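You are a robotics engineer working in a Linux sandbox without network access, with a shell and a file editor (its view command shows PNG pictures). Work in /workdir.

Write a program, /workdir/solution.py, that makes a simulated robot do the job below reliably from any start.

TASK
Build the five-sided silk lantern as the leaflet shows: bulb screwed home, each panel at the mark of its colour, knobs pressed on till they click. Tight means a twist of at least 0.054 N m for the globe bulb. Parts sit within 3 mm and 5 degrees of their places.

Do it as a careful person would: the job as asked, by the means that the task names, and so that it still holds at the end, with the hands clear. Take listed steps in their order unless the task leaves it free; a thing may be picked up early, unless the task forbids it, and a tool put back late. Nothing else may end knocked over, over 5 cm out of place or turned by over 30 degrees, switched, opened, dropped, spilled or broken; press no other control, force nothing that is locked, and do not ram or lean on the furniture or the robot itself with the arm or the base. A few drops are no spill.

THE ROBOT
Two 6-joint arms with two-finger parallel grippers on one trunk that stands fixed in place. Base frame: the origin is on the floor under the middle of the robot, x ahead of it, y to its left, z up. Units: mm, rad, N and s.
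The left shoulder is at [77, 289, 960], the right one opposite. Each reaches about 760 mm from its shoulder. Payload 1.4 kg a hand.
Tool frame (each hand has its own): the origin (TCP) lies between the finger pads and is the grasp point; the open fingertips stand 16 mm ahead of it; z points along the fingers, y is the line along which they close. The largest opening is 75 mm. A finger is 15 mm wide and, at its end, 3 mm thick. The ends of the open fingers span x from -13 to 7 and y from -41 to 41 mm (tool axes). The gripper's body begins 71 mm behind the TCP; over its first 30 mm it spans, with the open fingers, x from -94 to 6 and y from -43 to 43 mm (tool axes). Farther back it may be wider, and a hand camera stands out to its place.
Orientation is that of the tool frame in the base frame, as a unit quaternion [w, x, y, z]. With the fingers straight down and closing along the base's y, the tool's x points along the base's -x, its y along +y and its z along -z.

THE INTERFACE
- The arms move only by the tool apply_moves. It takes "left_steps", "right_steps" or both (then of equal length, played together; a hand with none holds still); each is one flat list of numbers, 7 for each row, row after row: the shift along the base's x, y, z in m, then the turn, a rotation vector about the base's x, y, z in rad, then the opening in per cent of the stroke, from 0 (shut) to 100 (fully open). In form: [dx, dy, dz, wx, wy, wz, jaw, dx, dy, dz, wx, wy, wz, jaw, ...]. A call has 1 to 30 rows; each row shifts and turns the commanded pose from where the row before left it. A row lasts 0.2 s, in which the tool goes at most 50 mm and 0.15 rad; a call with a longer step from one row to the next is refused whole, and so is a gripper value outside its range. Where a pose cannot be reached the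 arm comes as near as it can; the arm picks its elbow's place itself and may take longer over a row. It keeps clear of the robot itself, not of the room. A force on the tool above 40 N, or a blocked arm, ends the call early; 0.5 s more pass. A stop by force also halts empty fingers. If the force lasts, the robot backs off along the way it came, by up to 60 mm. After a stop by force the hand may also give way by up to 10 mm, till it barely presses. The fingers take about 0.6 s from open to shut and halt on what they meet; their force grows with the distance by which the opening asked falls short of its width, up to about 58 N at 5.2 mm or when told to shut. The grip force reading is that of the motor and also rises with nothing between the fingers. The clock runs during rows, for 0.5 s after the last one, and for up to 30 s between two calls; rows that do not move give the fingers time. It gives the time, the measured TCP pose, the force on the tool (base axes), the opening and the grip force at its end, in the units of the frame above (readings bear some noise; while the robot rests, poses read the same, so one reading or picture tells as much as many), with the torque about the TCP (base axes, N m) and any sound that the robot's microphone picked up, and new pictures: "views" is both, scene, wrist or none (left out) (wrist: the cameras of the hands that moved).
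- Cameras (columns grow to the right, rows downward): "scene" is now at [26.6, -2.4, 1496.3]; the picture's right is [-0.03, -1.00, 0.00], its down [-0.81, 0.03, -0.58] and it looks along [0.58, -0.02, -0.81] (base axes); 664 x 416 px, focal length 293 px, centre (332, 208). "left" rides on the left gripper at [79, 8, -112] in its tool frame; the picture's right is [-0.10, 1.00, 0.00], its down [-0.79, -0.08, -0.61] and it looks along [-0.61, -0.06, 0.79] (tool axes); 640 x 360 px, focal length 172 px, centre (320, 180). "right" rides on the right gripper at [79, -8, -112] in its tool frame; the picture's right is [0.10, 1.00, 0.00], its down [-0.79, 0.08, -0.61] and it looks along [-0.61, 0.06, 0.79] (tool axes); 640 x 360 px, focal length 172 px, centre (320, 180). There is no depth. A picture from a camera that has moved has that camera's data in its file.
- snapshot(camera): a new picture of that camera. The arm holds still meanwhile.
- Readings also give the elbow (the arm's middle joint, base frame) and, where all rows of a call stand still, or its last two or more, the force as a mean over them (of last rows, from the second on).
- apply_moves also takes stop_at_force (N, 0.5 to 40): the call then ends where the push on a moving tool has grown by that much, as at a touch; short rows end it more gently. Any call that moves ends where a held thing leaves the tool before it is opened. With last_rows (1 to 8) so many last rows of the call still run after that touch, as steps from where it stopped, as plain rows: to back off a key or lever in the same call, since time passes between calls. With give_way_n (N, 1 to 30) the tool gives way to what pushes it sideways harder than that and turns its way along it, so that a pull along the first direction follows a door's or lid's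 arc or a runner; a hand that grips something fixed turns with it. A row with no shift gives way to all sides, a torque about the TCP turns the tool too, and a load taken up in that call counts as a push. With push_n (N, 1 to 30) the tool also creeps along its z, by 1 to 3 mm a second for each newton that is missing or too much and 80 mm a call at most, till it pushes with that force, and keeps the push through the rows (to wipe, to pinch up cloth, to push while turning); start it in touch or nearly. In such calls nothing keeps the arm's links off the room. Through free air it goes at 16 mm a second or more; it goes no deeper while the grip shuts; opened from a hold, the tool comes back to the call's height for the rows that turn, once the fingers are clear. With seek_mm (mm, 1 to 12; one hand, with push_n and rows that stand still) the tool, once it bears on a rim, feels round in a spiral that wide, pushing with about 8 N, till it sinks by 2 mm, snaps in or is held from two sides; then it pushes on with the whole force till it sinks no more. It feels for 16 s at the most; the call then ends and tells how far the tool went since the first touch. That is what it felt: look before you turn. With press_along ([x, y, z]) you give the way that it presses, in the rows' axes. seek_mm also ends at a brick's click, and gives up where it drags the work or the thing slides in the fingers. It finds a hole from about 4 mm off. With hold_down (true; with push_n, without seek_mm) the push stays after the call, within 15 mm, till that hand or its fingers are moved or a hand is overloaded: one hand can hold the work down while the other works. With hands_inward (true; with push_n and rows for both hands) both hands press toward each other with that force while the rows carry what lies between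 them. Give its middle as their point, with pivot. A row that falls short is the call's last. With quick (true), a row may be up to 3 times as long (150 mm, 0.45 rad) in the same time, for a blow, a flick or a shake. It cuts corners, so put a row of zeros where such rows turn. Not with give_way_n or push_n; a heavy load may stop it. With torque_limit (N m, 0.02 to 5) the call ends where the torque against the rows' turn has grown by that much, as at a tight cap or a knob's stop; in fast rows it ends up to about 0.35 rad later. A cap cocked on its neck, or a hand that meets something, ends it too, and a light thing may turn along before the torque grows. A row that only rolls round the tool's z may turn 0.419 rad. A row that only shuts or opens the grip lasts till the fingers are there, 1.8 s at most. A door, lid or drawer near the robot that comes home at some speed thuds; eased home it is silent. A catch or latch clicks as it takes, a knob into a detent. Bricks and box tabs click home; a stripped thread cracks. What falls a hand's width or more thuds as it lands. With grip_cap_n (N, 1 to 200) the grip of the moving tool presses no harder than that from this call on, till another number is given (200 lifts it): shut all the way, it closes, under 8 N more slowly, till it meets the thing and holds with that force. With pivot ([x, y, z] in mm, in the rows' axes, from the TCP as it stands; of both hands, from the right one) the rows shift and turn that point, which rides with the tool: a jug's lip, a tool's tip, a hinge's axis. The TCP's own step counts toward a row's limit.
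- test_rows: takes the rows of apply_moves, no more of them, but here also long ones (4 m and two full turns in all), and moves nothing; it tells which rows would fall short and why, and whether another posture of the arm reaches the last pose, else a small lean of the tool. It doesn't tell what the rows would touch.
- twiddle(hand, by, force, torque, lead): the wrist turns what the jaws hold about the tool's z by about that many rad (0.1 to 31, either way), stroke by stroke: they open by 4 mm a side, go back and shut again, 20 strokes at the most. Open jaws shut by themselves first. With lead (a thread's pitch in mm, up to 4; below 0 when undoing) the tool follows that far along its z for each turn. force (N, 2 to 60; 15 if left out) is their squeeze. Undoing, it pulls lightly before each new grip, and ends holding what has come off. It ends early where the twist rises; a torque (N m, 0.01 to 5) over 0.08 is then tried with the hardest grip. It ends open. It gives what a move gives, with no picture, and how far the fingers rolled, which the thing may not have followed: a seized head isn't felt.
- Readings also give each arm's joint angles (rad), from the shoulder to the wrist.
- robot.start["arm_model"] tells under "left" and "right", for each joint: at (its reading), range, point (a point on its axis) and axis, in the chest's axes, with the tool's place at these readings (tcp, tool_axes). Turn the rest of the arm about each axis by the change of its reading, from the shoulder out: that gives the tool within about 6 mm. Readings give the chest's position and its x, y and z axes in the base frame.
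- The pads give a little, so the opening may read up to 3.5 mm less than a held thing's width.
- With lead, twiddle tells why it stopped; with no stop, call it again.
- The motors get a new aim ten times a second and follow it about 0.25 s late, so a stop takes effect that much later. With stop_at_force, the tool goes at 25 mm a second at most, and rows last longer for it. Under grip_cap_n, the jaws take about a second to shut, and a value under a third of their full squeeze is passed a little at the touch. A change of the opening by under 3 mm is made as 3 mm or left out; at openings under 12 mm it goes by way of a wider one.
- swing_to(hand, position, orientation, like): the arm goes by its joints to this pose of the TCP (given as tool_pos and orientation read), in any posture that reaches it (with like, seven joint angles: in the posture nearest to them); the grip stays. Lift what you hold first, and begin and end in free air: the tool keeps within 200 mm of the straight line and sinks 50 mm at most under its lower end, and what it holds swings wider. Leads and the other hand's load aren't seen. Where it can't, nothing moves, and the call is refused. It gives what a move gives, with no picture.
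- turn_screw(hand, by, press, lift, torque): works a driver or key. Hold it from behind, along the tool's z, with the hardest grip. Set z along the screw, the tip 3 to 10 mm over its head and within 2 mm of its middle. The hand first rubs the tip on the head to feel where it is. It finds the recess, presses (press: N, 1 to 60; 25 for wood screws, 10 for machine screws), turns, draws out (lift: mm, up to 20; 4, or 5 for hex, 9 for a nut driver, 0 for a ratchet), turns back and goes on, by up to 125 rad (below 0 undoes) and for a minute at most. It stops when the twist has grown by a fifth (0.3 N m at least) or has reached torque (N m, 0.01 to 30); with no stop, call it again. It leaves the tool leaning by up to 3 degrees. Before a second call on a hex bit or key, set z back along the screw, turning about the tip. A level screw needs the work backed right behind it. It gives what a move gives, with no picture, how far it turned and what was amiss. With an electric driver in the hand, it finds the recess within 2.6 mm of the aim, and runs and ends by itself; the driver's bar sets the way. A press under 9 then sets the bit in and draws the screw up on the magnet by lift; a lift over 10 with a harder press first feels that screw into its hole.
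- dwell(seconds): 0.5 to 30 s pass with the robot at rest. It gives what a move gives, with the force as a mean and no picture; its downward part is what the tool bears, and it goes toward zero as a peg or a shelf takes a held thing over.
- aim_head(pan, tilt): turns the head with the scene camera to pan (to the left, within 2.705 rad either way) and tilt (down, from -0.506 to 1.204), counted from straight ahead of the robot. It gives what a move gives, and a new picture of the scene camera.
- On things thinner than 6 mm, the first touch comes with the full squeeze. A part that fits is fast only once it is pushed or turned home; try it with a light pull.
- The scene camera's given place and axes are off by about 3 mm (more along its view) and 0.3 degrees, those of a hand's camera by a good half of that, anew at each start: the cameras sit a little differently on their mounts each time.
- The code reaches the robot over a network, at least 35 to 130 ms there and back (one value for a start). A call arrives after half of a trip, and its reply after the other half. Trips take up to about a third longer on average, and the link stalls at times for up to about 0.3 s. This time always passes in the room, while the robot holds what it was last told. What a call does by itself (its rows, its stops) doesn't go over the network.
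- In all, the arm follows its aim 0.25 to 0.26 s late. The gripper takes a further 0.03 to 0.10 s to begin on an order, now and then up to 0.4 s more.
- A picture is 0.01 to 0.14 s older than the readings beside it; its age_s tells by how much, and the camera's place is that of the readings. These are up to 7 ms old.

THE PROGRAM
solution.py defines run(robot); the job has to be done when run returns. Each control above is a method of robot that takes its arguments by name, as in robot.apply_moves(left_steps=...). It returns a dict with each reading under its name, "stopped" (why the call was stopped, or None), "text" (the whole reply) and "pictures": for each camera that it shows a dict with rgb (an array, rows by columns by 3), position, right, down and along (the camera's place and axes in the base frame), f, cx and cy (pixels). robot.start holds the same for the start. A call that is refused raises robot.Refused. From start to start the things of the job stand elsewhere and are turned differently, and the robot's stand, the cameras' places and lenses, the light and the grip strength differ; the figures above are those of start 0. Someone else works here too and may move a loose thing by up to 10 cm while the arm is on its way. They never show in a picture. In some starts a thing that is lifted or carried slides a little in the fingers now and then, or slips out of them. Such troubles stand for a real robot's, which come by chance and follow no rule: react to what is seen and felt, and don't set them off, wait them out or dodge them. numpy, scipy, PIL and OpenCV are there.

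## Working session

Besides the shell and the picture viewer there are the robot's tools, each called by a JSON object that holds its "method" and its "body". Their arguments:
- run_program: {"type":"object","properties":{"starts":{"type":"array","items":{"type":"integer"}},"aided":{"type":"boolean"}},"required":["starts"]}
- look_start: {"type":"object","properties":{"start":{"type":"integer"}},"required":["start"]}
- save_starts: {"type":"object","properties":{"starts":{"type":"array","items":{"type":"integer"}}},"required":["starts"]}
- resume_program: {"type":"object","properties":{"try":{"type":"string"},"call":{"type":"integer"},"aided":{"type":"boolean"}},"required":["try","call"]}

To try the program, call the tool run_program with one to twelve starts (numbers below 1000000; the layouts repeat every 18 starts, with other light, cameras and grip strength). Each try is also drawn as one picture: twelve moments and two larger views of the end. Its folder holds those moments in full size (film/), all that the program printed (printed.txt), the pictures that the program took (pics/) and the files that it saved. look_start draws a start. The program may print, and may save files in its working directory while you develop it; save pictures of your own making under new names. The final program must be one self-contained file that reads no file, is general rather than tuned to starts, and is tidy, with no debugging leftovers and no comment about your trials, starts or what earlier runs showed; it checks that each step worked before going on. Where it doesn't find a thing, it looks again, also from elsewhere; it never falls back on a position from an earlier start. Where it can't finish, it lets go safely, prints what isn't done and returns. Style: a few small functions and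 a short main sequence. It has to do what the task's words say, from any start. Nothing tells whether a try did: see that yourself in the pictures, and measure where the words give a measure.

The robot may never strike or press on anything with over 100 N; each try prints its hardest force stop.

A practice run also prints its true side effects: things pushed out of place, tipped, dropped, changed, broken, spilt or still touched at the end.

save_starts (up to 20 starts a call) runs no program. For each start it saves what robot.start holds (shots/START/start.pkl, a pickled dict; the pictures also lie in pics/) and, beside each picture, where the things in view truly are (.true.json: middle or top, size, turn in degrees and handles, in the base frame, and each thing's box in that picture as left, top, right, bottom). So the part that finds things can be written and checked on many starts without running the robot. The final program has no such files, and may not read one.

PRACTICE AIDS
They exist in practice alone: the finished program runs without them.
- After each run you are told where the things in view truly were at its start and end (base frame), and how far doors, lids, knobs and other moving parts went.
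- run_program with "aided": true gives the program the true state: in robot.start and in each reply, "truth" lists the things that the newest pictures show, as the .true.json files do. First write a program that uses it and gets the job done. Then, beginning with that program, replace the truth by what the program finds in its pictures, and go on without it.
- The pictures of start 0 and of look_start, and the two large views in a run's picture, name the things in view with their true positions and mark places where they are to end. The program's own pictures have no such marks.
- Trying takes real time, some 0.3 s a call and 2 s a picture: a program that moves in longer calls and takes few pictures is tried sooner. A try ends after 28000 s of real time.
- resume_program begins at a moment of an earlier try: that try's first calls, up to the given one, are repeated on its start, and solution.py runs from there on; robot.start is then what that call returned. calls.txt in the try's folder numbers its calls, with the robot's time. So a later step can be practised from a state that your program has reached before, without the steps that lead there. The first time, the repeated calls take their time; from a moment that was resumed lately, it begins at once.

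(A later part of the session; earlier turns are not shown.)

```bash
cd /workdir; cat src/p2*.py src/p6*.py
```

```text
# ---------------------------------------------------------------- pictures

# Hue and its spread (degrees), then the ranges of saturation and brightness, all from log(RGB).
MATERIALS = {
    "wood": (61, 11, 0.27, 1.1, 3.7, 9.0),
    "walnut": (50, 13, 0.3, 1.4, 2.4, 4.3),
    "brass": (74, 10, 0.75, 9.0, 2.8, 9.0),
    "gold": (71, 12, 0.23, 9.0, 2.6, 9.0),
    "white": (0, 999, -1.0, 0.26, 4.85, 9.0),
    "ivory": (65, 18, -1.0, 0.36, 3.9, 9.0),
    "any": (0, 999, -1.0, 9.0, 0.0, 9.0),
    "black": (0, 999, -1.0, 1.2, 0.0, 4.45),
    "red": (30, 11, 0.6, 9.0, 2.6, 9.0),
    "yellow": (82, 8, 0.6, 9.0, 3.3, 9.0),
    "green": (135, 22, 0.3, 9.0, 2.6, 9.0),
    "blue": (255, 18, 0.35, 9.0, 2.4, 9.0),
    "purple": (303, 18, 0.35, 9.0, 2.4, 9.0),
}
COLOURS = ("red", "yellow", "green", "blue", "purple")
BLENDS = {"silk": dict.fromkeys(COLOURS, 1.0), "glass": {"white": 1.0, "ivory": 0.45},
          "pine": {"wood": 1.0, "walnut": 0.6}, "polish": {"brass": 1.0, "gold": 0.6}}
LAYER = {name: k for k, name in enumerate([*MATERIALS, *BLENDS])}


def within(value, low, high, soft):
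    return np.clip(np.minimum(value - low, high - value) / soft + 0.5, 0, 1)


def tones(rgb):
    r, g, b = np.moveaxis(np.log(rgb + 8), -1, 0)
    warm, sunny = r - g, (r + g - 2 * b) / math.sqrt(3)
    return np.degrees(np.arctan2(sunny, warm)), np.hypot(warm, sunny), (r + g + b) / 3


class Picture:
    """A camera picture with its pose and, for each material, a map of how much a pixel looks like it."""

    def __init__(self, data):
        self.rgb = np.asarray(data["rgb"], np.float32)
        self.focal, self.centre = data["f"], np.array([data["cx"], data["cy"]]) - 0.5
        self.pose = shift(*data["position"])
        self.pose[:3, :3] = Rotation.from_matrix(np.c_[data["right"], data["down"], data["along"]]).as_matrix()
        hue, saturation, brightness = tones(cv2.GaussianBlur(self.rgb, (0, 0), 0.5))
        maps = [np.exp(-0.5 * (wrapped(hue - h, 360) / spread) ** 2) * within(saturation, s0, s1, 0.16)
                * within(brightness, b0, b1, 0.8) for h, spread, s0, s1, b0, b1 in MATERIALS.values()]
        maps += [np.max([share * maps[LAYER[name]] for name, share in blend.items()], 0) for blend in BLENDS.values()]
        self.maps = np.array(maps, np.float32)
        self.maps[:, [0, -1]] = self.maps[:, :, [0, -1]] = 0

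    @property
    def eye(self):
        return self.pose[:3, 3]

    def pixels(self, points):
        local = (points - self.eye) @ self.pose[:3, :3]
        return local[..., :2] / np.maximum(local[..., 2:], 1.0) * self.focal + self.centre

    def on_level(self, pixel, z):
        ray = self.pose[:3, :3] @ np.r_[(pixel - self.centre) / self.focal, 1.0]
        return self.eye + ray * (z - self.eye[2]) / ray[2]

    def contains(self, pixels):
        return np.all((pixels > 3) & (pixels < np.array(self.rgb.shape[1::-1]) - 4), -1)

    def likeness(self, layer, pixels):
        height, width = self.maps.shape[1:]
        u, v = np.moveaxis(pixels + 0.5, -1, 0)
        return self.maps[layer, v.clip(0, height - 1).astype(int), u.clip(0, width - 1).astype(int)]

    def outward(self, points, tangents):
        """Pixels of edge points, and the edges' normals there, pointing away from the material."""
        pixels = self.pixels(points)
        along = unit(self.pixels(points + 0.1 * tangents) - pixels)
        return pixels, np.stack([-along[..., 1], along[..., 0]], -1)

    def find_edges(self, pixels, normals, layers, reach):
        """Offsets along the normals to the nearest steps out of each material, their quality, and how well they are lit."""
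        steps = np.arange(-reach - 2, reach + 2.01, 0.5)
        line = pixels[:, None] + steps[:, None] * normals[:, None]
        beside = (normals[:, ::-1] * [0.7, -0.7])[:, None]
        profile = sum(cv2.remap(self.rgb, (line + k * beside).astype(np.float32), None, cv2.INTER_CUBIC,
                                borderMode=cv2.BORDER_REPLICATE) for k in (-1, 0, 1)) / 3
        like = self.likeness(layers[:, None], line)
        slope = np.linalg.norm(profile[:, 2:] - profile[:, :-2], axis=2)
        before, peak, after = slope[:, 1:-3], slope[:, 2:-2], slope[:, 3:-1]
        quality = ((peak >= before) & (peak >= after) & (peak > 5)) * peak / (peak + 15) \
            * like[:, :-6] * (1.25 - like[:, 6:]) * np.exp(-0.5 * (steps[3:-3] / reach) ** 2)
        rows, best = np.arange(len(pixels)), quality.argmax(1)
        a, b, c = before[rows, best], peak[rows, best], after[rows, best]
        offsets = steps[3:-3][best] + 0.25 * (a - c) / np.minimum(a - 2 * b + c, -1e-6)
        return offsets, quality[rows, best], np.interp(profile.max((1, 2)), (25, 50), (0.15, 1))


# ---------------------------------------------------------------- shapes, and fitting them to pictures

def hidden(points, eye, solids):
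    """Which points have a convex solid between them and the eye."""
    mask = np.zeros(len(points), bool)
    for planes in solids:
        start = points @ planes[:, :3].T + planes[:, 3]
        rate = (eye - points) @ planes[:, :3].T
        cross = -start / np.where(np.abs(rate) < 1e-9, 1e-9, rate)
        enter = np.where(rate <= -1e-9, cross, 0).max(1)
        mask |= np.maximum(enter, 0) < np.where(rate > -1e-9, cross, 1).min(1)
    return mask


class Shape:
    """The edges that a thing shows, each with its material on the left, and the convex bodies that it is made of.

    A plain thing is of one material throughout, so that only its silhouette shows."""

    def __init__(self, plain=False):
        self.plain, self.edges, self.cones, self.balls, self.bodies, self.corners = plain, [], [], [], [], []

    def face(self, corners, material, step=3.0, cut_out=False, sides=None):
        """A flat face, counter-clockwise from outside; cut_out makes it a patch within that material."""
        corners = np.asarray(corners, float)
        normal = unit(np.cross(corners - corners.mean(0), np.roll(corners, -1, 0) - corners.mean(0)).sum(0))
        for k in range(len(corners)) if sides is None else sides:
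            a, b = corners[k], corners[(k + 1) % len(corners)]
            for part in np.linspace(0, 1, max(1, round(np.linalg.norm(b - a) / step)) + 2)[1:-1]:
                self.edges.append([*(a + part * (b - a)), *unit(a - b if cut_out else b - a), LAYER[material],
                                   self.plain, *normal])
        return self

    def prism(self, outline, height, material, step=3.0):
        low, high = np.asarray(outline, float), np.asarray(outline) + height * UP
        for k in range(len(low)):
            self.face([low[k - 1], low[k], high[k], high[k - 1]], material, step)
        return self.face(high, material, step).face(low[::-1], material, step).body(np.r_[low, high])

    def rim(self, z, radius, material, count=24):
        """The lower end of a cylinder's wall."""
        for x, y, _ in polygon(count, 1.0):
            self.edges.append([radius * x, radius * y, z, -y, x, 0, LAYER[material], self.plain, x, y, 0])
        return self

    def cone(self, low, high, material, step=3.0):
        """A wall turned about z, between two (height, radius) pairs."""
        slope = (high[1] - low[1]) / (high[0] - low[0])
        for z, r in np.linspace(low, high, round((high[0] - low[0]) / step) + 3)[1:-1]:
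            self.cones.append([z, r, slope, LAYER[material]])
        return self.turned(low, high)

    def ball(self, z, radius, material):
        self.balls.append((z * UP, radius, LAYER[material]))
        return self.turned(*[(z + radius * math.sin(a), radius * math.cos(a)) for a in np.linspace(-1.3, 1.3, 5)])

    def turned(self, *profile):
        return self.body(np.vstack([polygon(10, r, z) for z, r in profile]))

    def body(self, corners):
        self.bodies.append(np.unique(ConvexHull(corners).equations.round(5), axis=0))
        self.corners.extend(corners)
        return self

    def solids(self, pose, grow=0.0):
        """The bodies, each as its bounding planes."""
        back = inv(pose)
        return [planes @ back - [0, 0, 0, grow] for planes in self.bodies]

    def distance(self, pose, points):
        """How far the points are from the bodies at the least."""
        local = place(inv(pose), points)
        found = np.maximum(local - np.max(self.corners, 0), np.min(self.corners, 0) - local).max(-1)
        near = found < 70
        found[near] = np.maximum(found[near], np.min(
            [(local[near] @ planes[:, :3].T + planes[:, 3]).max(-1) for planes in self.bodies], 0))
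        return found

    def filling(self):
        """Points about a finger's width apart that fill the bodies."""
        ticks = [np.linspace(a, b, int((b - a) / 14) + 2) for a, b in zip(np.min(self.corners, 0), np.max(self.corners, 0))]
        points = box_corners(*ticks)
        return np.r_[points[self.distance(np.eye(4), points) < 4], self.corners[::3]]

    def outline(self, pose, eye, others=()):
        """Points, tangents and materials of the edges that can be seen from the eye."""
        local = place(inv(pose), eye)
        edges, parts = np.reshape(self.edges, (-1, 11)), [np.zeros((0, 7))]
        edges = edges[(unit(local - edges[:, :3]) * edges[:, 8:]).sum(1) > 0.1 * (1 - edges[:, 7]), :8]
        z, r, slope, layer = np.reshape(self.cones, (-1, 4)).T
        cosine = (r + slope * (local[2] - z)) / math.hypot(*local[:2])
        for angle in heading(local) + np.arccos(cosine.clip(-1, 1)) * [[-1], [1]]:
            normals = np.c_[np.cos(angle), np.sin(angle), -slope]
            points = np.c_[r[:, None] * normals[:, :2], z]
            parts.append(np.c_[points, unit(np.cross(local - points, normals)), layer][np.abs(cosine) < 1])
        for centre, radius, layer in self.balls:
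            sine = min(radius / np.linalg.norm(local - centre), 1.0)
            normals = polygon(round(9 * radius ** 0.5), math.sqrt(1 - sine ** 2), sine) @ along(local - centre)[:3, :3].T
            points = centre + radius * normals
            parts.append(np.c_[points, unit(np.cross(local - points, normals)), np.full(len(points), layer)])
        found = np.r_[edges, np.insert(np.vstack(parts), 7, self.plain, 1)]
        points, tangents = place(pose, found[:, :3]), found[:, 3:6] @ pose[:3, :3].T
        behind = points + 200 * found[:, 7:] * unit(points - eye)
        seen = ~hidden(behind, eye, self.solids(pose, -0.2)) & ~hidden(points, eye, others)
        return points[seen], tangents[seen], found[seen, 6].astype(int)


class Group:
    """Shapes that are fast to each other, each given with its pose in the group's frame."""

    def __init__(self, *members):
        self.members = list(members)

    def solids(self, pose, grow=0.0):
        return [solid for shape, at in self.members for solid in shape.solids(pose @ at, grow)]

    def distance(self, pose, points):
        return np.min([shape.distance(pose @ at, points) for shape, at in self.members], 0)

    def outline(self, pose, eye, others=()):
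        solids = [shape.solids(pose @ at, -0.3) for shape, at in self.members]
        parts = [shape.outline(pose @ at, eye, sum(solids[:k] + solids[k + 1:], list(others)))
                 for k, (shape, at) in enumerate(self.members)]
        return tuple(map(np.concatenate, zip(*parts)))


def scores(picture, outline, origin, twists, gaps):
    """How well an outline parts its materials from the rest, when nudged by each twist; gaps are in pixels."""
    points, tangents, layers = (values[::len(outline[0]) // 100 + 1] for values in outline)
    points = points + twists[:, None, :3] + np.cross(twists[:, None, 3:], points - origin)
    pixels, normals = picture.outward(points, tangents)
    normals *= np.resize(gaps, len(layers))[:, None]
    parted = picture.likeness(layers, pixels - normals) - picture.likeness(layers, pixels + normals)
    return parted.sum(1) / max(len(layers), 8)


def narrow(picture, others, shape, expected, covariance, random):
    """Draw poses from the covariance, and then ever closer round those that suit the picture best."""
    root, mean, scatter = np.linalg.cholesky(covariance), np.zeros(6), 1.3 * np.eye(6)
    outline = shape.outline(expected, picture.eye, others)
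    size = picture.focal / np.linalg.norm(picture.eye - expected[:3, 3])
    for widest in np.clip(size * np.array([9, 7, 5, 3, 2]), 2.5, 16):
        draws = mean + random.normal(size=(800, 6)) @ scatter.T
        merit = scores(picture, outline, expected[:3, 3], draws @ root.T, np.geomspace(2, widest, 3))
        best = draws[np.argsort(0.003 * (draws ** 2).sum(1) - merit)[:20]]
        mean, scatter = best[:8].mean(0), np.linalg.cholesky(np.cov(best.T) + 0.1 * scatter @ scatter.T)
    return nudged(expected, root @ best[0])


def locate(picture, others, shape, expected, covariance, enough=0.85, tries=6):
    """The best of some fits that start from the expected pose and from different searches."""
    random, task = np.random.default_rng(0), (picture, others, shape, expected, covariance)
    fits = [Fit(*task, reaches=(8, 6, 4, 3, 2, 1.5))]
    while len(fits) <= tries and not any(fit.share > enough for fit in fits):
        fits.append(Fit(*task, narrow(*task, random)))
    return max(fits, key=lambda fit: fit.count * fit.share)


def scan(picture, shape, cells, step, others=(), allowed=None):
    """The poses that suit the picture best, one for each cell: a pose that is shifted over a square of 100 mm."""
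    ticks = np.arange(-50, 50, step)
    twists = np.c_[box_corners(ticks, ticks, [0]), np.zeros((len(ticks) ** 2, 3))]
    found = []
    for cell in cells:
        free = twists[allowed(cell, twists[:, :3])] if allowed else twists
        if len(free):
            merit = scores(picture, shape.outline(cell, picture.eye, others), cell[:3, 3], free, (1.5, 0.4 * step))
            found.append((merit.max(), nudged(cell, free[merit.argmax()])))
    return [pose for _, pose in sorted(found, key=lambda pair: -pair[0])]


def spread(sigmas, about=np.eye(4), thing=None):
    """Covariance of a thing's twist from standard deviations (mm and degrees) along and about a frame's axes."""
    root = np.kron(np.eye(2), about[:3, :3]) * np.r_[sigmas[:3], np.radians(sigmas[3:])]
    if thing is not None:
        root[:3] += np.cross(root[3:].T, thing[:3, 3] - about[:3, 3]).T
    return root @ root.T


class Fit:
    """A shape's pose fitted to the edges in a picture, held near an expected pose; other solids may hide it in part.

    Glare and blur make all edges seem to lie a little in or out, which is a seventh unknown (in pixels)."""
    EDGE_NOISE, EDGE_BIAS = 0.5, 0.3

    def __init__(self, picture, others, shape, expected, covariance, start=None, reaches=(5, 4, 3, 2, 1.5)):
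        self.pose = expected if start is None else start
        prior = np.linalg.inv(block_diag(covariance, self.EDGE_BIAS ** 2))
        for reach in reaches:
            rows, gaps, quality, light = self.measure(picture, others, shape, reach)
            step, off = np.zeros(7), np.r_[twist_to(self.pose, expected), 0]
            for _ in range(5):
                misfit = gaps - rows @ step
                weights = (quality > 0.08) / (1 + (misfit / (0.3 * reach)) ** 2) ** 2 / self.EDGE_NOISE ** 2
                information = rows.T * weights @ rows + prior
                step = np.linalg.solve(information, rows.T @ (weights * gaps) + prior @ off)
            self.pose = nudged(self.pose, step[:6])
        self.covariance = np.linalg.inv(information)[:6, :6]
        self.information = np.linalg.inv(self.covariance) - prior[:6, :6]
        agree = (quality > 0.08) & (np.abs(misfit) < 0.6)
        self.count, self.share = agree.sum(), agree.sum() / max(np.maximum(light, agree).sum(), 14)
        self.good = self.share > (0.33 if self.count > 80 else 0.4)

    def measure(self, picture, others, shape, reach):
        points, tangents, layers = shape.outline(self.pose, picture.eye, others)
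        pixels, normals = picture.outward(points, tangents)
        keep = picture.contains(pixels)
        if not keep.any():
            return np.zeros((0, 7)), *np.zeros((3, 0))
        points, pixels, normals = points[keep], pixels[keep], normals[keep]
        depth = (points - picture.eye) @ picture.pose[:3, 2]
        pull = np.c_[normals * picture.focal, -((pixels - picture.centre) * normals).sum(1)] / depth[:, None]
        pull = pull @ picture.pose[:3, :3].T
        rows = np.c_[pull, np.cross(points - self.pose[:3, 3], pull), np.ones(len(pull))]
        return (rows, *picture.find_edges(pixels, normals, layers[keep], reach))


# ---------------------------------------------------------------- finding the parts

AWAY = upright((5000, 0, TABLE))
CLEAR = {"base": 0.25, "ring": 0.35, "panel rack": 0.05, "post rack": 0.12, "bulb": 0.25, "holder": 0.12, "knob": 0.27}
WARY = 1.5
Find = namedtuple("Find", "clarity pose")


def stock(room):
    """Enter all the things of the job, as yet far away."""
    room.base = room.add("base", BASE, AWAY, FIRM, BASES)
    room.ring = room.add("ring", RING, AWAY, kind=RINGS)
    rack = room.add("panel rack", PANEL_RACK, AWAY)
    room.panels = [room.add("panel", PANELS["silk"], AWAY @ slot, (0.5, 1, 0.3, 3, 0.2, 1), SILKS, rack) for slot in PANEL_SLOTS]
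    rack = room.add("post rack", POST_RACK, AWAY)
    room.posts = [room.add("post", POST, AWAY @ bore, (1, 1, 0.3, 2, 2, 1), POSTS, rack) for bore in POST_BORES]
    room.bulb = room.add("bulb", BULB, AWAY @ LYING_BULB, (5, 5, 0.2, 0.1, 0.5, 8), BULBS)
    room.holder = room.add("holder", HOLDER, AWAY)
    room.knobs = [room.add("knob", KNOB, AWAY, (4, 4, 0.1, 0.05, 0.05, 6), KNOBS) for _ in range(5)]


def missing(room):
    return [thing for thing in room.things if thing.on is None and thing.pose[0, 3] > 2000]


def head_picture(room, pan=0.0, tilt=1.0):
    for arm in room.arms:
        room.park(arm)
    return Picture(room.robot.aim_head(pan=pan, tilt=tilt)["pictures"]["scene"])


def best_fit(picture, shape, poses, others=(), blanks=(), play=(5, 5, 0.1, 0.05, 0.05, 4)):
    """The best pose near any of these, and how clearly the shape shows there; places that drew a blank count for less."""
    found = [Find(0.0, AWAY)]
    for pose in poses:
        fit = locate(picture, others, shape, pose, spread(play), 0.7, 2)
        outline = shape.outline(fit.pose, picture.eye, others)
        clarity = fit.share * scores(picture, outline, fit.pose[:3, 3], np.zeros((1, 6)), (1.5, 2.5))[0]
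        found.append(Find(clarity * 0.7 ** sum(near(fit.pose, blank, 12, 360) for blank in blanks), fit.pose))
    return max(found, key=lambda find: find.clarity)


def find_table(room, picture):
    """Find the leaflet, and from it the table's corner and the furniture."""
    cells = [upright((x, y, TABLE), rad(yaw)) for x in range(350, 900, 100) for y in range(50, 750, 100)
             for yaw in range(-18, 19, 6)]
    leaflet = best_fit(picture, LEAFLET, scan(picture, LEAFLET, cells, 10)[:4]).pose
    room.table = locate(picture, TRUNK.solids(np.eye(4), 5), TABLE_TOP, leaflet @ shift(-342, 25), spread((12, 15, 0.1, 0.05, 0.05, 2))).pose
    room.furniture += [Thing("leaflet", LEAFLET_STAND, leaflet), Thing("furniture", furniture_shape(), room.table)]


def table_gaps(room, points, but=(), overhang=0.0):
    """How far points on the table are from its edges and from other things."""
    x, y, _ = np.moveaxis(place(inv(room.table), points), -1, 0)
    gaps = [thing.shape.distance(thing.pose, points + 8 * UP) for thing in room.things + room.furniture if thing not in but]
    return np.min([*gaps, x + 22 + overhang, 18 - y], 0)


def spot(room, thing, picture):
    """Search the free and open part of the work place for a thing."""
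    def allowed(cell, shifts):
        middles = place(cell, np.mean(thing.shape.corners, 0)) + shifts
        return (table_gaps(room, middles * [1, 1, 0] + TABLE * UP, family) > 12) & ~hidden(middles, picture.eye, known)

    rest = shift(*-thing.pose[:2, 3]) @ thing.pose
    yaws = range(0, 360, 12) if rest[2, 2] < 0.9 else [0] if thing.shape in (KNOB, HOLDER) else range(-35, 36, 7)
    family = room.family(thing)
    known = room.solids(*family, *[other for other in room.things if other.root in missing(room)], grow=5)
    shape, others = room.whole(thing), room.solids(*family) + TRUNK.solids(np.eye(4))
    cells = [upright(place(room.table, (x, y, -TABLE)), rad(yaw)) @ rest
             for x in range(30, 400, 100) for y in range(-30, -1000, -100) for yaw in yaws]
    step = 4 if np.ptp(thing.shape.corners) < 100 else 8
    return best_fit(picture, shape, scan(picture, shape, cells, step, others, allowed)[:5], others, room.blanks)


def believe(room, thing, find, caution=1.0):
    """Take a find for the thing's place if it is clear enough."""
    clear = find.clarity > caution * CLEAR[thing.name]
    if clear and not near(find.pose, thing.pose, 10, 4):
        room.move(thing, find.pose)
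    return clear


def colour_votes(room, arm, thing, patch):
    """How much the open part of a patch of points on a thing looks like each of the five colours."""
    picture, points = arm.look(), place(thing.pose, patch)
    pixels = picture.pixels(points[~hidden(points, picture.eye, room.solids(thing, grow=1.5))])
    return np.array([picture.likeness(LAYER[colour], pixels).sum() for colour in COLOURS]) / max(len(pixels), 10)


def matched(votes):
    """A different colour for each of five patches."""
    merits = {order: np.sqrt(votes)[range(5), order].sum() for order in itertools.permutations(range(5))}
    second, best = sorted(merits, key=merits.get)[-2:]
    if merits[best] < merits[second] + 0.25:
        raise Setback("the colours are not clear")
    return [COLOURS[k] for k in best]


def survey(room):
    """Find the furniture and the loose things; the base and the racks have to be known before the hands go near."""
    picture = head_picture(room)
    if not room.things:
        find_table(room, picture)
        stock(room)
    for thing in missing(room):
        if not believe(room, thing, spot(room, thing, picture)) and thing.name in ("base", "panel rack", "post rack"):
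            search(room, thing)
```

```bash
cd /workdir; cat src/p3*.py src/p4*.py
```

```text
# ---------------------------------------------------------------- the parts (origins on their undersides)

TABLE, DECK, SOCKET_TOP, HOLE_RADIUS = 740.0, 34.2, 60.0, 72.2
POST_HEIGHT, PIN_LENGTH, TENON_LENGTH = 111.7, 18.2, 14.0
PANEL_HEIGHT, RING_HEIGHT, GLOBE_HEIGHT, KNOB_HEIGHT = 110.0, 10.0, 44.5, 10.2
BULB_CAUGHT, BULB_HOME = 51.5, 46.0
KEY = np.array([[-5.4, -6.3, 0], [1.0, -6.3, 0], [8.35, 0, 0], [1.0, 6.3, 0], [-5.4, 6.3, 0]])


def corner(k):
    return turn(2, k * FIFTH) @ shift(HOLE_RADIUS, 0, DECK)


def side(k):
    """Frame in the middle between posts k and k + 1, with x along the side."""
    return turn(2, (k + 0.5) * FIFTH) @ shift(HOLE_RADIUS * math.cos(FIFTH / 2), 0, DECK) @ turn(2, math.pi / 2)


def base_shape():
    shape = Shape().face(polygon(5, 95.06, DECK), "wood")
    for k in range(5):
        shape.face([*polygon(5, 95.06, 16.3)[[k - 1, k]], DECK * UP + polygon(5, 95.06)[k]], "pine", sides=[0])
        shape.face(place(side(k), rectangle((-16, 16), (-16.6, -7.2))), "wood", cut_out=True, sides=(1, 2, 3))
        shape.face(place(corner(k), KEY), "wood", cut_out=True)
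    shape.body(np.r_[polygon(5, 95.06), polygon(5, 95.06, DECK)]).body(np.r_[polygon(5, 106), polygon(5, 106, 16)])
    return shape.turned((DECK, 18.5), (SOCKET_TOP + 1, 16))


def post_shape():
    shape, tip = Shape().cone((0, 11.3), (POST_HEIGHT, 11.3), "walnut", 4).rim(0, 11.3, "walnut", 56), POST_HEIGHT + PIN_LENGTH - 2.9
    shape.cone((POST_HEIGHT, 2.9), (tip, 2.9), "brass", 2).rim(POST_HEIGHT, 2.9, "brass", 16).ball(tip, 2.9, "brass")
    for groove, lip in itertools.product((-126, 126), (-1, 1)):
        strip = [[11.3, 0, 0], [11.3, lip, 0], [11.3, lip, POST_HEIGHT], [11.3, 0, POST_HEIGHT]]
        shape.face(place(turn(2, rad(groove + 12.8 * lip)), strip[::lip]), "walnut", 8, sides=[3])
    return shape.turned((-TENON_LENGTH, 6), (0, 6))


def ring_shape():
    shape = Shape()
    for hole in polygon(5, HOLE_RADIUS, RING_HEIGHT):
        shape.face(polygon(8, 3.9) + hole, "wood", cut_out=True)
    shape.plain = True
    for k in range(5):
        shape.prism(np.r_[polygon(5, 93.0)[[k - 1, k]], polygon(5, 50.2)[[k, k - 1]]], RING_HEIGHT, "pine")
    return shape


def bulb_shape(material):
    shape = Shape(plain=True).ball(GLOBE_HEIGHT, 20.5, material).cone((12.9, 9.8), (35, 17.8), material, 2.5)
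    return shape.rim(12.9, 9.8, material).turned((1.3, 6.65), (12.9, 6.65))


def panel_rack_shape():
    shape = Shape().prism(rectangle((-46, 46), (-95.7, 95.7)), 23, "pine")
    for y, end in itertools.product(range(-72, 73, 36), spins(2)):
        shape.face(place(end, rectangle((36, 46), (y - 3, y + 3), 23)), "pine", cut_out=True, sides=(0, 2))
        shape.face(place(end, [[46, y - 3, 6], [46, y + 3, 6], [46, y + 3, 23], [46, y - 3, 23]]), "pine", cut_out=True, sides=(0, 1, 3))
    return shape


def gripper_shape(opening):
    """The fingers and the body of a hand, in the tool frame."""
    shape = Shape().body(box_corners((-96, 10), (-50, 50), (-200, -68)))
    for sign in (-1, 1):
        sections = [box_corners((back, 7), sign * (opening / 2 + np.array(faces)), [z])
                    for z, back, faces in ((17, -9, (1, 3)), (-10, -26, (2, 9)), (-70, -94, (6, 26)))]
        shape.body(np.vstack(sections[:2])).body(np.vstack(sections[1:]))
    return shape


def finger_edges():
    """The outline of the open fingers as the hand's camera sees them."""
    edge = np.array([[-37.5, 37.5, -30.6], [-8.55, 37.5, 11.4], [6, 41.35, 12.4], [6, 43.95, -6.6], [6, 55.9, -36.6]])
    return Shape().face(edge[::-1], "black", 2, sides=(0, 1, 3)).face(edge * [1, -1, 1], "black", 2, sides=(0, 2, 3))


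def furniture_shape():
    """What stands round the work place, from the front left corner of the table's green top."""
    shape = Shape().body(box_corners((135, 700), (17, 600), (0, 122))).body(box_corners((290, 700), (60, 600), (0, 270)))
    return shape.body(box_corners((360, 700), (-495, -1500), (0, 270))).body(box_corners((0, 360), (-960, -1500), (0, 110)))


BASE, POST, RING, BULB = base_shape(), post_shape(), ring_shape(), bulb_shape("glass")
BARE_BULB = bulb_shape("any").cone((1.3, 6.65), (12, 6.65), "any", 2).rim(1.3, 6.65, "any")
HOLDER = Shape(plain=True).prism(polygon(20, 25.5), 15, "gold", 9)
KNOB = Shape(plain=True).ball(KNOB_HEIGHT, 9.7, "polish").cone((0, 7.8), (4, 8.3), "polish", 1.5).rim(0, 7.8, "polish")
PANELS = {colour: Shape(plain=True).prism(rectangle((-37, 37), (-2, 2)), PANEL_HEIGHT, colour, 4)
          for colour in (*COLOURS, "silk")}
LEAFLET = Shape().face([[0, 0, 0], [0, -425, 0], [155, -425, 260], [155, 0, 260]], "white", 6)
LEAFLET_STAND = Shape().body([[x, y, z] for y in (5, -430) for x, z in ((-5, 0), (145, 265), (300, 0), (300, 265))])
TABLE_TOP = Shape().face(rectangle((0, 330), (-700, 0)), "wood", 6, cut_out=True, sides=(2, 3))
TABLE_TOP.face(rectangle((327, 400), (-640, -502)), "white", 2, sides=(2, 3))
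POST_RACK = Shape().prism(rectangle((-27.5, 27.5), (-115, 115)), 30, "pine")
PANEL_RACK = panel_rack_shape()
LANTERN = Shape().body(np.r_[polygon(5, 112), polygon(5, 100, DECK + POST_HEIGHT + RING_HEIGHT + 2 * KNOB_HEIGHT)])
POST_BORES = [shift(0, 45 * k, 18) @ turn(2, math.pi) for k in range(2, -3, -1)]
PANEL_SLOTS = [shift(0, 36 * k, 6) for k in range(2, -3, -1)]
LYING_BULB = shift(z=5.5) @ turn(1, rad(70.5))
LYING_KNOB = shift(z=9.7) @ turn(1, rad(81)) @ shift(z=-KNOB_HEIGHT)

# How a sort of part is handled: tool poses in its frame; turns that leave it the same; the opening before the grip,
# the width in it and the squeeze; how far it is lifted; the height over its seat at which it starts to go in; the tip
# that goes in first; and how far off in the fingers the hand's own camera and the other hand's may find it, where they
# can tell (mm and degrees in the tool's axes).
Kind = namedtuple("Kind", "grasps turns opening width squeeze lift entry tip slip side_slip", defaults=(None, None))
BASES = Kind(hand_poses((0, 0, 55), range(0, 360, 12), range(0, 31, 10)), spins(1), 56, 31.5, 200, 0, 0, 0)
BULBS = Kind(np.array([hand_pose(GLOBE_HEIGHT * UP, 0, rad(lean)) @ turn(2, rad(roll)) @ shift(z=-6)
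                       for roll in range(-30, 31, 15) for lean in range(-100, 101, 10) if abs(roll * lean) <= 1500]),
             spins(24), 54, 38.8, 25, 50, 8.5, 0.0, (2, 1, 1.5, 4, 2.5, 4), (2, 1, 2, 1, 12, 1))
POSTS = Kind(hand_poses((0, 0, 100), range(0, 360, 6), range(0, 41, 10)),
             spins(1), 36, 21.6, 200, 50, TENON_LENGTH, -TENON_LENGTH, (2.5, 0.6, 0.2, 0.3, 4, 1), (4, 0.5, 4, 0.3, 4, 1))
SILKS = Kind(np.concatenate([hand_poses((x, 0, z), [0], range(-10, 51, 10)) for x in (0, -10, 10) for z in (92, 82)]),
             spins(2), 20, 3.0, 200, 100, POST_HEIGHT, 0.0, None, (5, 0.4, 5, 0.2, 4, 0.3))
RINGS = Kind(np.array([side(0) @ shift(z=-DECK + 2 + 6 * abs(pose[2, 0])) @ pose @ shift(z=-16)
                       for pose in hand_poses((0, 0, 0), (0, 180), range(-20, 31, 10))]),
             spins(5), 54, 33.6, 200, 40, PIN_LENGTH, 0.0, (2.5, 1.5, 2.5, 2, 6, 1.5))
KNOBS = Kind(hand_poses((0, 0, KNOB_HEIGHT), [0], range(-130, 131, 10)) @ shift(z=-10.7),
             spins(24), 34, 17.5, 200, 40, PIN_LENGTH - RING_HEIGHT, 0.0, (1.5, 0.6, 0.2, 0.2, 0.2, 0.1))


# ---------------------------------------------------------------- the arms

STIFFNESS = np.array([80, 80, 70, 12, 12, 10]) * 1e3
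SLACK = np.array([[-7, -23, -19, -10, -9, -10], [7, 23, 12, 10, 9, 10]]) * 1e-3
BACKLASH = 2.2e-3
OFFSET_DOUBT = np.r_[np.radians([1.5, 2.0, 2.0, 3.0, 2.5, 2.5]), 5.0, 5.0, 4.0]
GRAIN = np.repeat([0.1, rad(0.01)], 3)
STROKE = 75.0


class Setback(Exception):
    """A step did not work out; if that is because a thing was not found at its place, this names it."""

    def __init__(self, text, astray=None):
        super().__init__(text)
        self.astray = astray


class Arm:
    """An arm, steered by joint angles; what its camera sees corrects the offsets of its joint readings."""

    def __init__(self, robot, name):
        self.robot, self.name, self.side = robot, name, 1 if name == "left" else -1
        self.offsets, self.drift, self.owed = np.zeros(9), OFFSET_DOUBT ** 2, np.zeros(6)
        self.other = self.q = self.held = self.hold = self.planned_hold = self.hold_doubt = self.way_out = None
        self.read(robot.start)
        self.aim, self.push, self.jaw, self.adrift, self.clicked = self.q, 0.0, STROKE, True, False
        self.mount = inv(self.pose) @ Picture(robot.start["pictures"][name]).pose

    def call(self, control, **arguments):
        """Use a control and read both arms afresh, as even the one that rests creeps."""
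        try:
            reply = getattr(self.robot, control)(**arguments)
        except self.robot.Refused as refusal:
            raise Setback("a call was refused: %s" % refusal)
        self.read(reply)
        self.other.read(reply)
        self.clicked |= any(sound in str(reply.get("heard")) for sound in ("snap", "click"))

    def read(self, reply):
        value = {key[len(self.name) + 1:]: v for key, v in reply.items() if key.startswith(self.name)}
        q = np.array(value["joint angles"])[JOINTS]
        q += np.linalg.pinv(jacobian(self.side, q)[:3]) @ (value["tool_pos"] - forward(self.side, q)[:3, 3])
        if self.q is not None:
            q[0] = np.clip(self.q[0], q[0] - BACKLASH, q[0] + BACKLASH)
            moved = np.minimum(np.abs(q - self.q), 0.5)
            self.drift += np.r_[0.01 * moved + 0.0007 * (moved.max() > 0.002), np.full(3, 2.0 * moved.max())] ** 2
        self.q, self.opening, self.reply, self.picture = q, value["opening"], reply, None
        self.force, self.twist = np.array(value.get("mean force", value["wrist_force"])), value["wrist_torque"][2]
        self.correct(0.0)

    def correct(self, change):
        self.offsets = self.offsets + change
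        if self.held:
            self.held.pose = self.pose @ self.hold

    @property
    def pose(self):
        return shift(*self.offsets[6:]) @ forward(self.side, self.q + self.offsets[:6])

    @property
    def grips(self):
        """Whether the opening is that of the part that should be in the fingers."""
        return abs(self.opening - self.held.kind.width) < min(3.0, self.held.kind.width / 2)

    def posture(self, pose):
        return inverse(self.side, shift(*-self.offsets[6:]) @ pose) - self.offsets[:6]

    def play(self, aims, jaw=None, rest=1, **options):
        """Send postures as rows, split where they are too far apart, and then some rows of rest."""
        self.jaw = min(self.jaw if jaw is None else jaw, STROKE)
        aims = [self.aim, *np.clip(aims, LIMITS[0], LIMITS[1])]
        aims += aims[-1:] * rest
        twists = self.rounded(np.vstack([self.steps(a, b) for a, b in zip(aims, aims[1:])]))
        rows = np.c_[twists * [1e-3, 1e-3, 1e-3, 1, 1, 1], np.full(len(twists), self.jaw / STROKE * 100)]
        self.aim = aims[-1]
        for first in range(0, len(rows), 30):
            steps = {self.name + "_steps": np.ravel(rows[first:first + 30]).tolist()}
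            self.call("apply_moves", **steps, **options)
            if self.reply["stopped"] or "out of reach" in self.reply["text"]:
                for arm in (self, self.other):
                    arm.aim, arm.push, arm.adrift = arm.q, 0.0, True
                raise Setback("the %s arm was stopped: %s" % (self.name, self.reply["stopped"] or "out of reach"))

    def steps(self, a, b):
        for count in itertools.count(1):
            poses = forward(self.side, np.linspace(a, b, count + 1))
            twists = np.array([twist_to(*pair) for pair in zip(poses, poses[1:])])
            if np.all(np.linalg.norm(twists.reshape(-1, 2, 3), axis=2) < [48, 0.14]):
                return twists

    def rounded(self, twists):
        """The robot rounds each row; carry what that loses on to the next one, or the commanded pose would wander."""
        exact = np.cumsum([self.owed, *twists], 0)
        sent = (exact / GRAIN).round() * GRAIN
        self.owed = exact[-1] - sent[-1]
        return np.diff(sent, axis=0)

    def anchor(self):
        """If the commanded pose is not known, as after a stop, command the arm afresh to where it is."""
        if self.adrift:
            self.aim, self.push, pose = self.q, 0.0, forward(self.side, self.q)
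            x, y, z, w = Rotation.from_matrix(pose[:3, :3]).as_quat()
            with contextlib.suppress(Setback):
                self.call("swing_to", hand=self.name, position=pose[:3, 3].tolist(), orientation=[w, x, y, z],
                          like=np.insert(self.q, 2, 0.0).tolist())
                self.adrift = False

    def follow(self, postures, push=0.0, **options):
        """Pass through the postures, leading each joint by its friction, and bearing down with a push (N)."""
        give = -jacobian(self.side, self.q)[2] / STIFFNESS
        aims, lead, last = [], np.clip(self.aim - self.q - self.push * give, *(1.3 * SLACK)), self.q
        for q, force in zip(postures, np.linspace(self.push, push, 4)[1:].tolist() + [push] * len(postures)):
            step = q - last
            least = SLACK * np.interp(np.abs(step), (0.003, 0.015), (0.55, 0.9))
            lead = np.where(step > 3e-4, np.maximum(lead, least[1]), np.where(step < -3e-4, np.minimum(lead, least[0]), lead))
            aims.append(q + lead + force * give)
            last = q
        aims[-1], self.push = last + lead + push * give, push
        self.play(aims, **options)

    def glide(self, goal, step=15.0, **options):
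        """Move the tool along a straight line."""
        start = self.pose
        twist = twist_to(start, goal)
        count = int(max(np.linalg.norm(twist[:3]), 250 * np.linalg.norm(twist[3:])) / step) + 1
        self.follow([self.posture(nudged(start, twist * (k + 1) / count)) for k in range(count)], **options)

    def aside(self, twists, point):
        """Postures that shift a point sideways and turn it about the vertical, with the light joints alone."""
        joints = [0, 3, 4, 5]
        weights = np.array([1, 1, 0.1, 15, 15, 60])
        postures = np.tile(self.q, (len(twists), 1))
        postures[:, joints] += np.linalg.lstsq((self.sway(point)[:, joints].T * weights).T, (twists * weights).T, None)[0].T
        return postures

    def settle(self, goal, within=0.7, tip=np.zeros(3), tries=4, by_dip=False):
        """Repeat small sideways corrections until a point that rides with the tool is over its goal, or would dip onto it."""
        for _ in range(tries):
            miss, arc = twist_to(self.pose @ shift(*tip), goal @ shift(*tip)), self.sway(place(self.pose, tip))[:, 1]
            miss -= miss[2] * (arc / arc[2] if by_dip else np.eye(6)[2])
            if np.linalg.norm(miss[:2]) < within and abs(miss[5]) < 0.015 * within:
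                return
            self.follow(self.aside(miss[None], place(self.pose, tip)))

    def dip(self, depth):
        """Lower or raise the tool by the shoulder alone; friction keeps the other joints just where they are."""
        goal, aim, self.push = self.pose[2, 3] - depth, self.q + 0.3 * (self.aim - self.q), 0.0
        aim[1] = self.q[1] + (0.02 if depth > 0 else -0.014)
        for _ in range(3):
            aim[1] += (goal - self.pose[2, 3]) / jacobian(self.side, self.q)[2, 1]
            self.play(np.linspace(self.aim, aim, 4)[1:])
            if (self.pose[2, 3] - goal) * np.sign(depth) < 1.5 or self.force[2] * np.sign(depth) > 3.5:
                return

    def stir(self, goal, tip, radius, yaw, push):
        """Bear down lightly and move the tip round its goal in widening loops, so that it finds its hole."""
        phase = np.linspace(0, 1, 28)
        size = np.abs(np.sin(math.pi * phase ** 1.5)) ** 0.7
        loops = np.c_[radius * np.sin(22 * phase), radius * np.sin(17 * phase + 1), np.zeros((28, 3)), yaw * np.sin(13 * phase)]
        miss = twist_to(self.pose @ shift(*tip), goal @ shift(*tip)) * [1, 1, 0, 0, 0, 1]
        self.follow(self.aside(miss + size[:, None] * loops, place(self.pose, tip)), push)

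    def bear(self, push):
        self.follow([self.q] * 4, push, rest=2)

    def grip(self, opening, **options):
        self.play([self.aim], jaw=opening, rest=4, **options)

    def withdraw(self):
        """Leave a tight place by the way that was noted on going in."""
        way_out, self.way_out = self.way_out, None
        if way_out is not None:
            self.glide(way_out, 12)

    def look(self):
        self.picture = self.picture or Picture(self.robot.snapshot(camera=self.name)["pictures"][self.name])
        self.picture.pose = self.pose @ self.mount
        return self.picture

    def calibrate(self):
        """Learn just how the camera sits on the hand, from where it sees the open fingers."""
        picture = self.look()
        fit = locate(picture, (), finger_edges(), self.pose, spread((1.5, 1.5, 1.5, 0.12, 0.12, 0.12), picture.pose, self.pose), 0.7)
        if fit.share > 0.35:
            self.mount = inv(fit.pose) @ picture.pose

    def sway(self, point):
        """How a change of the offsets moves a frame at this point that rides with the tool."""
        rates = np.c_[jacobian(self.side, self.q + self.offsets[:6]), np.eye(6, 3)]
        return np.r_[rates[:3] + np.cross(rates[3:].T, point - self.pose[:3, 3]).T, rates[3:]]
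```

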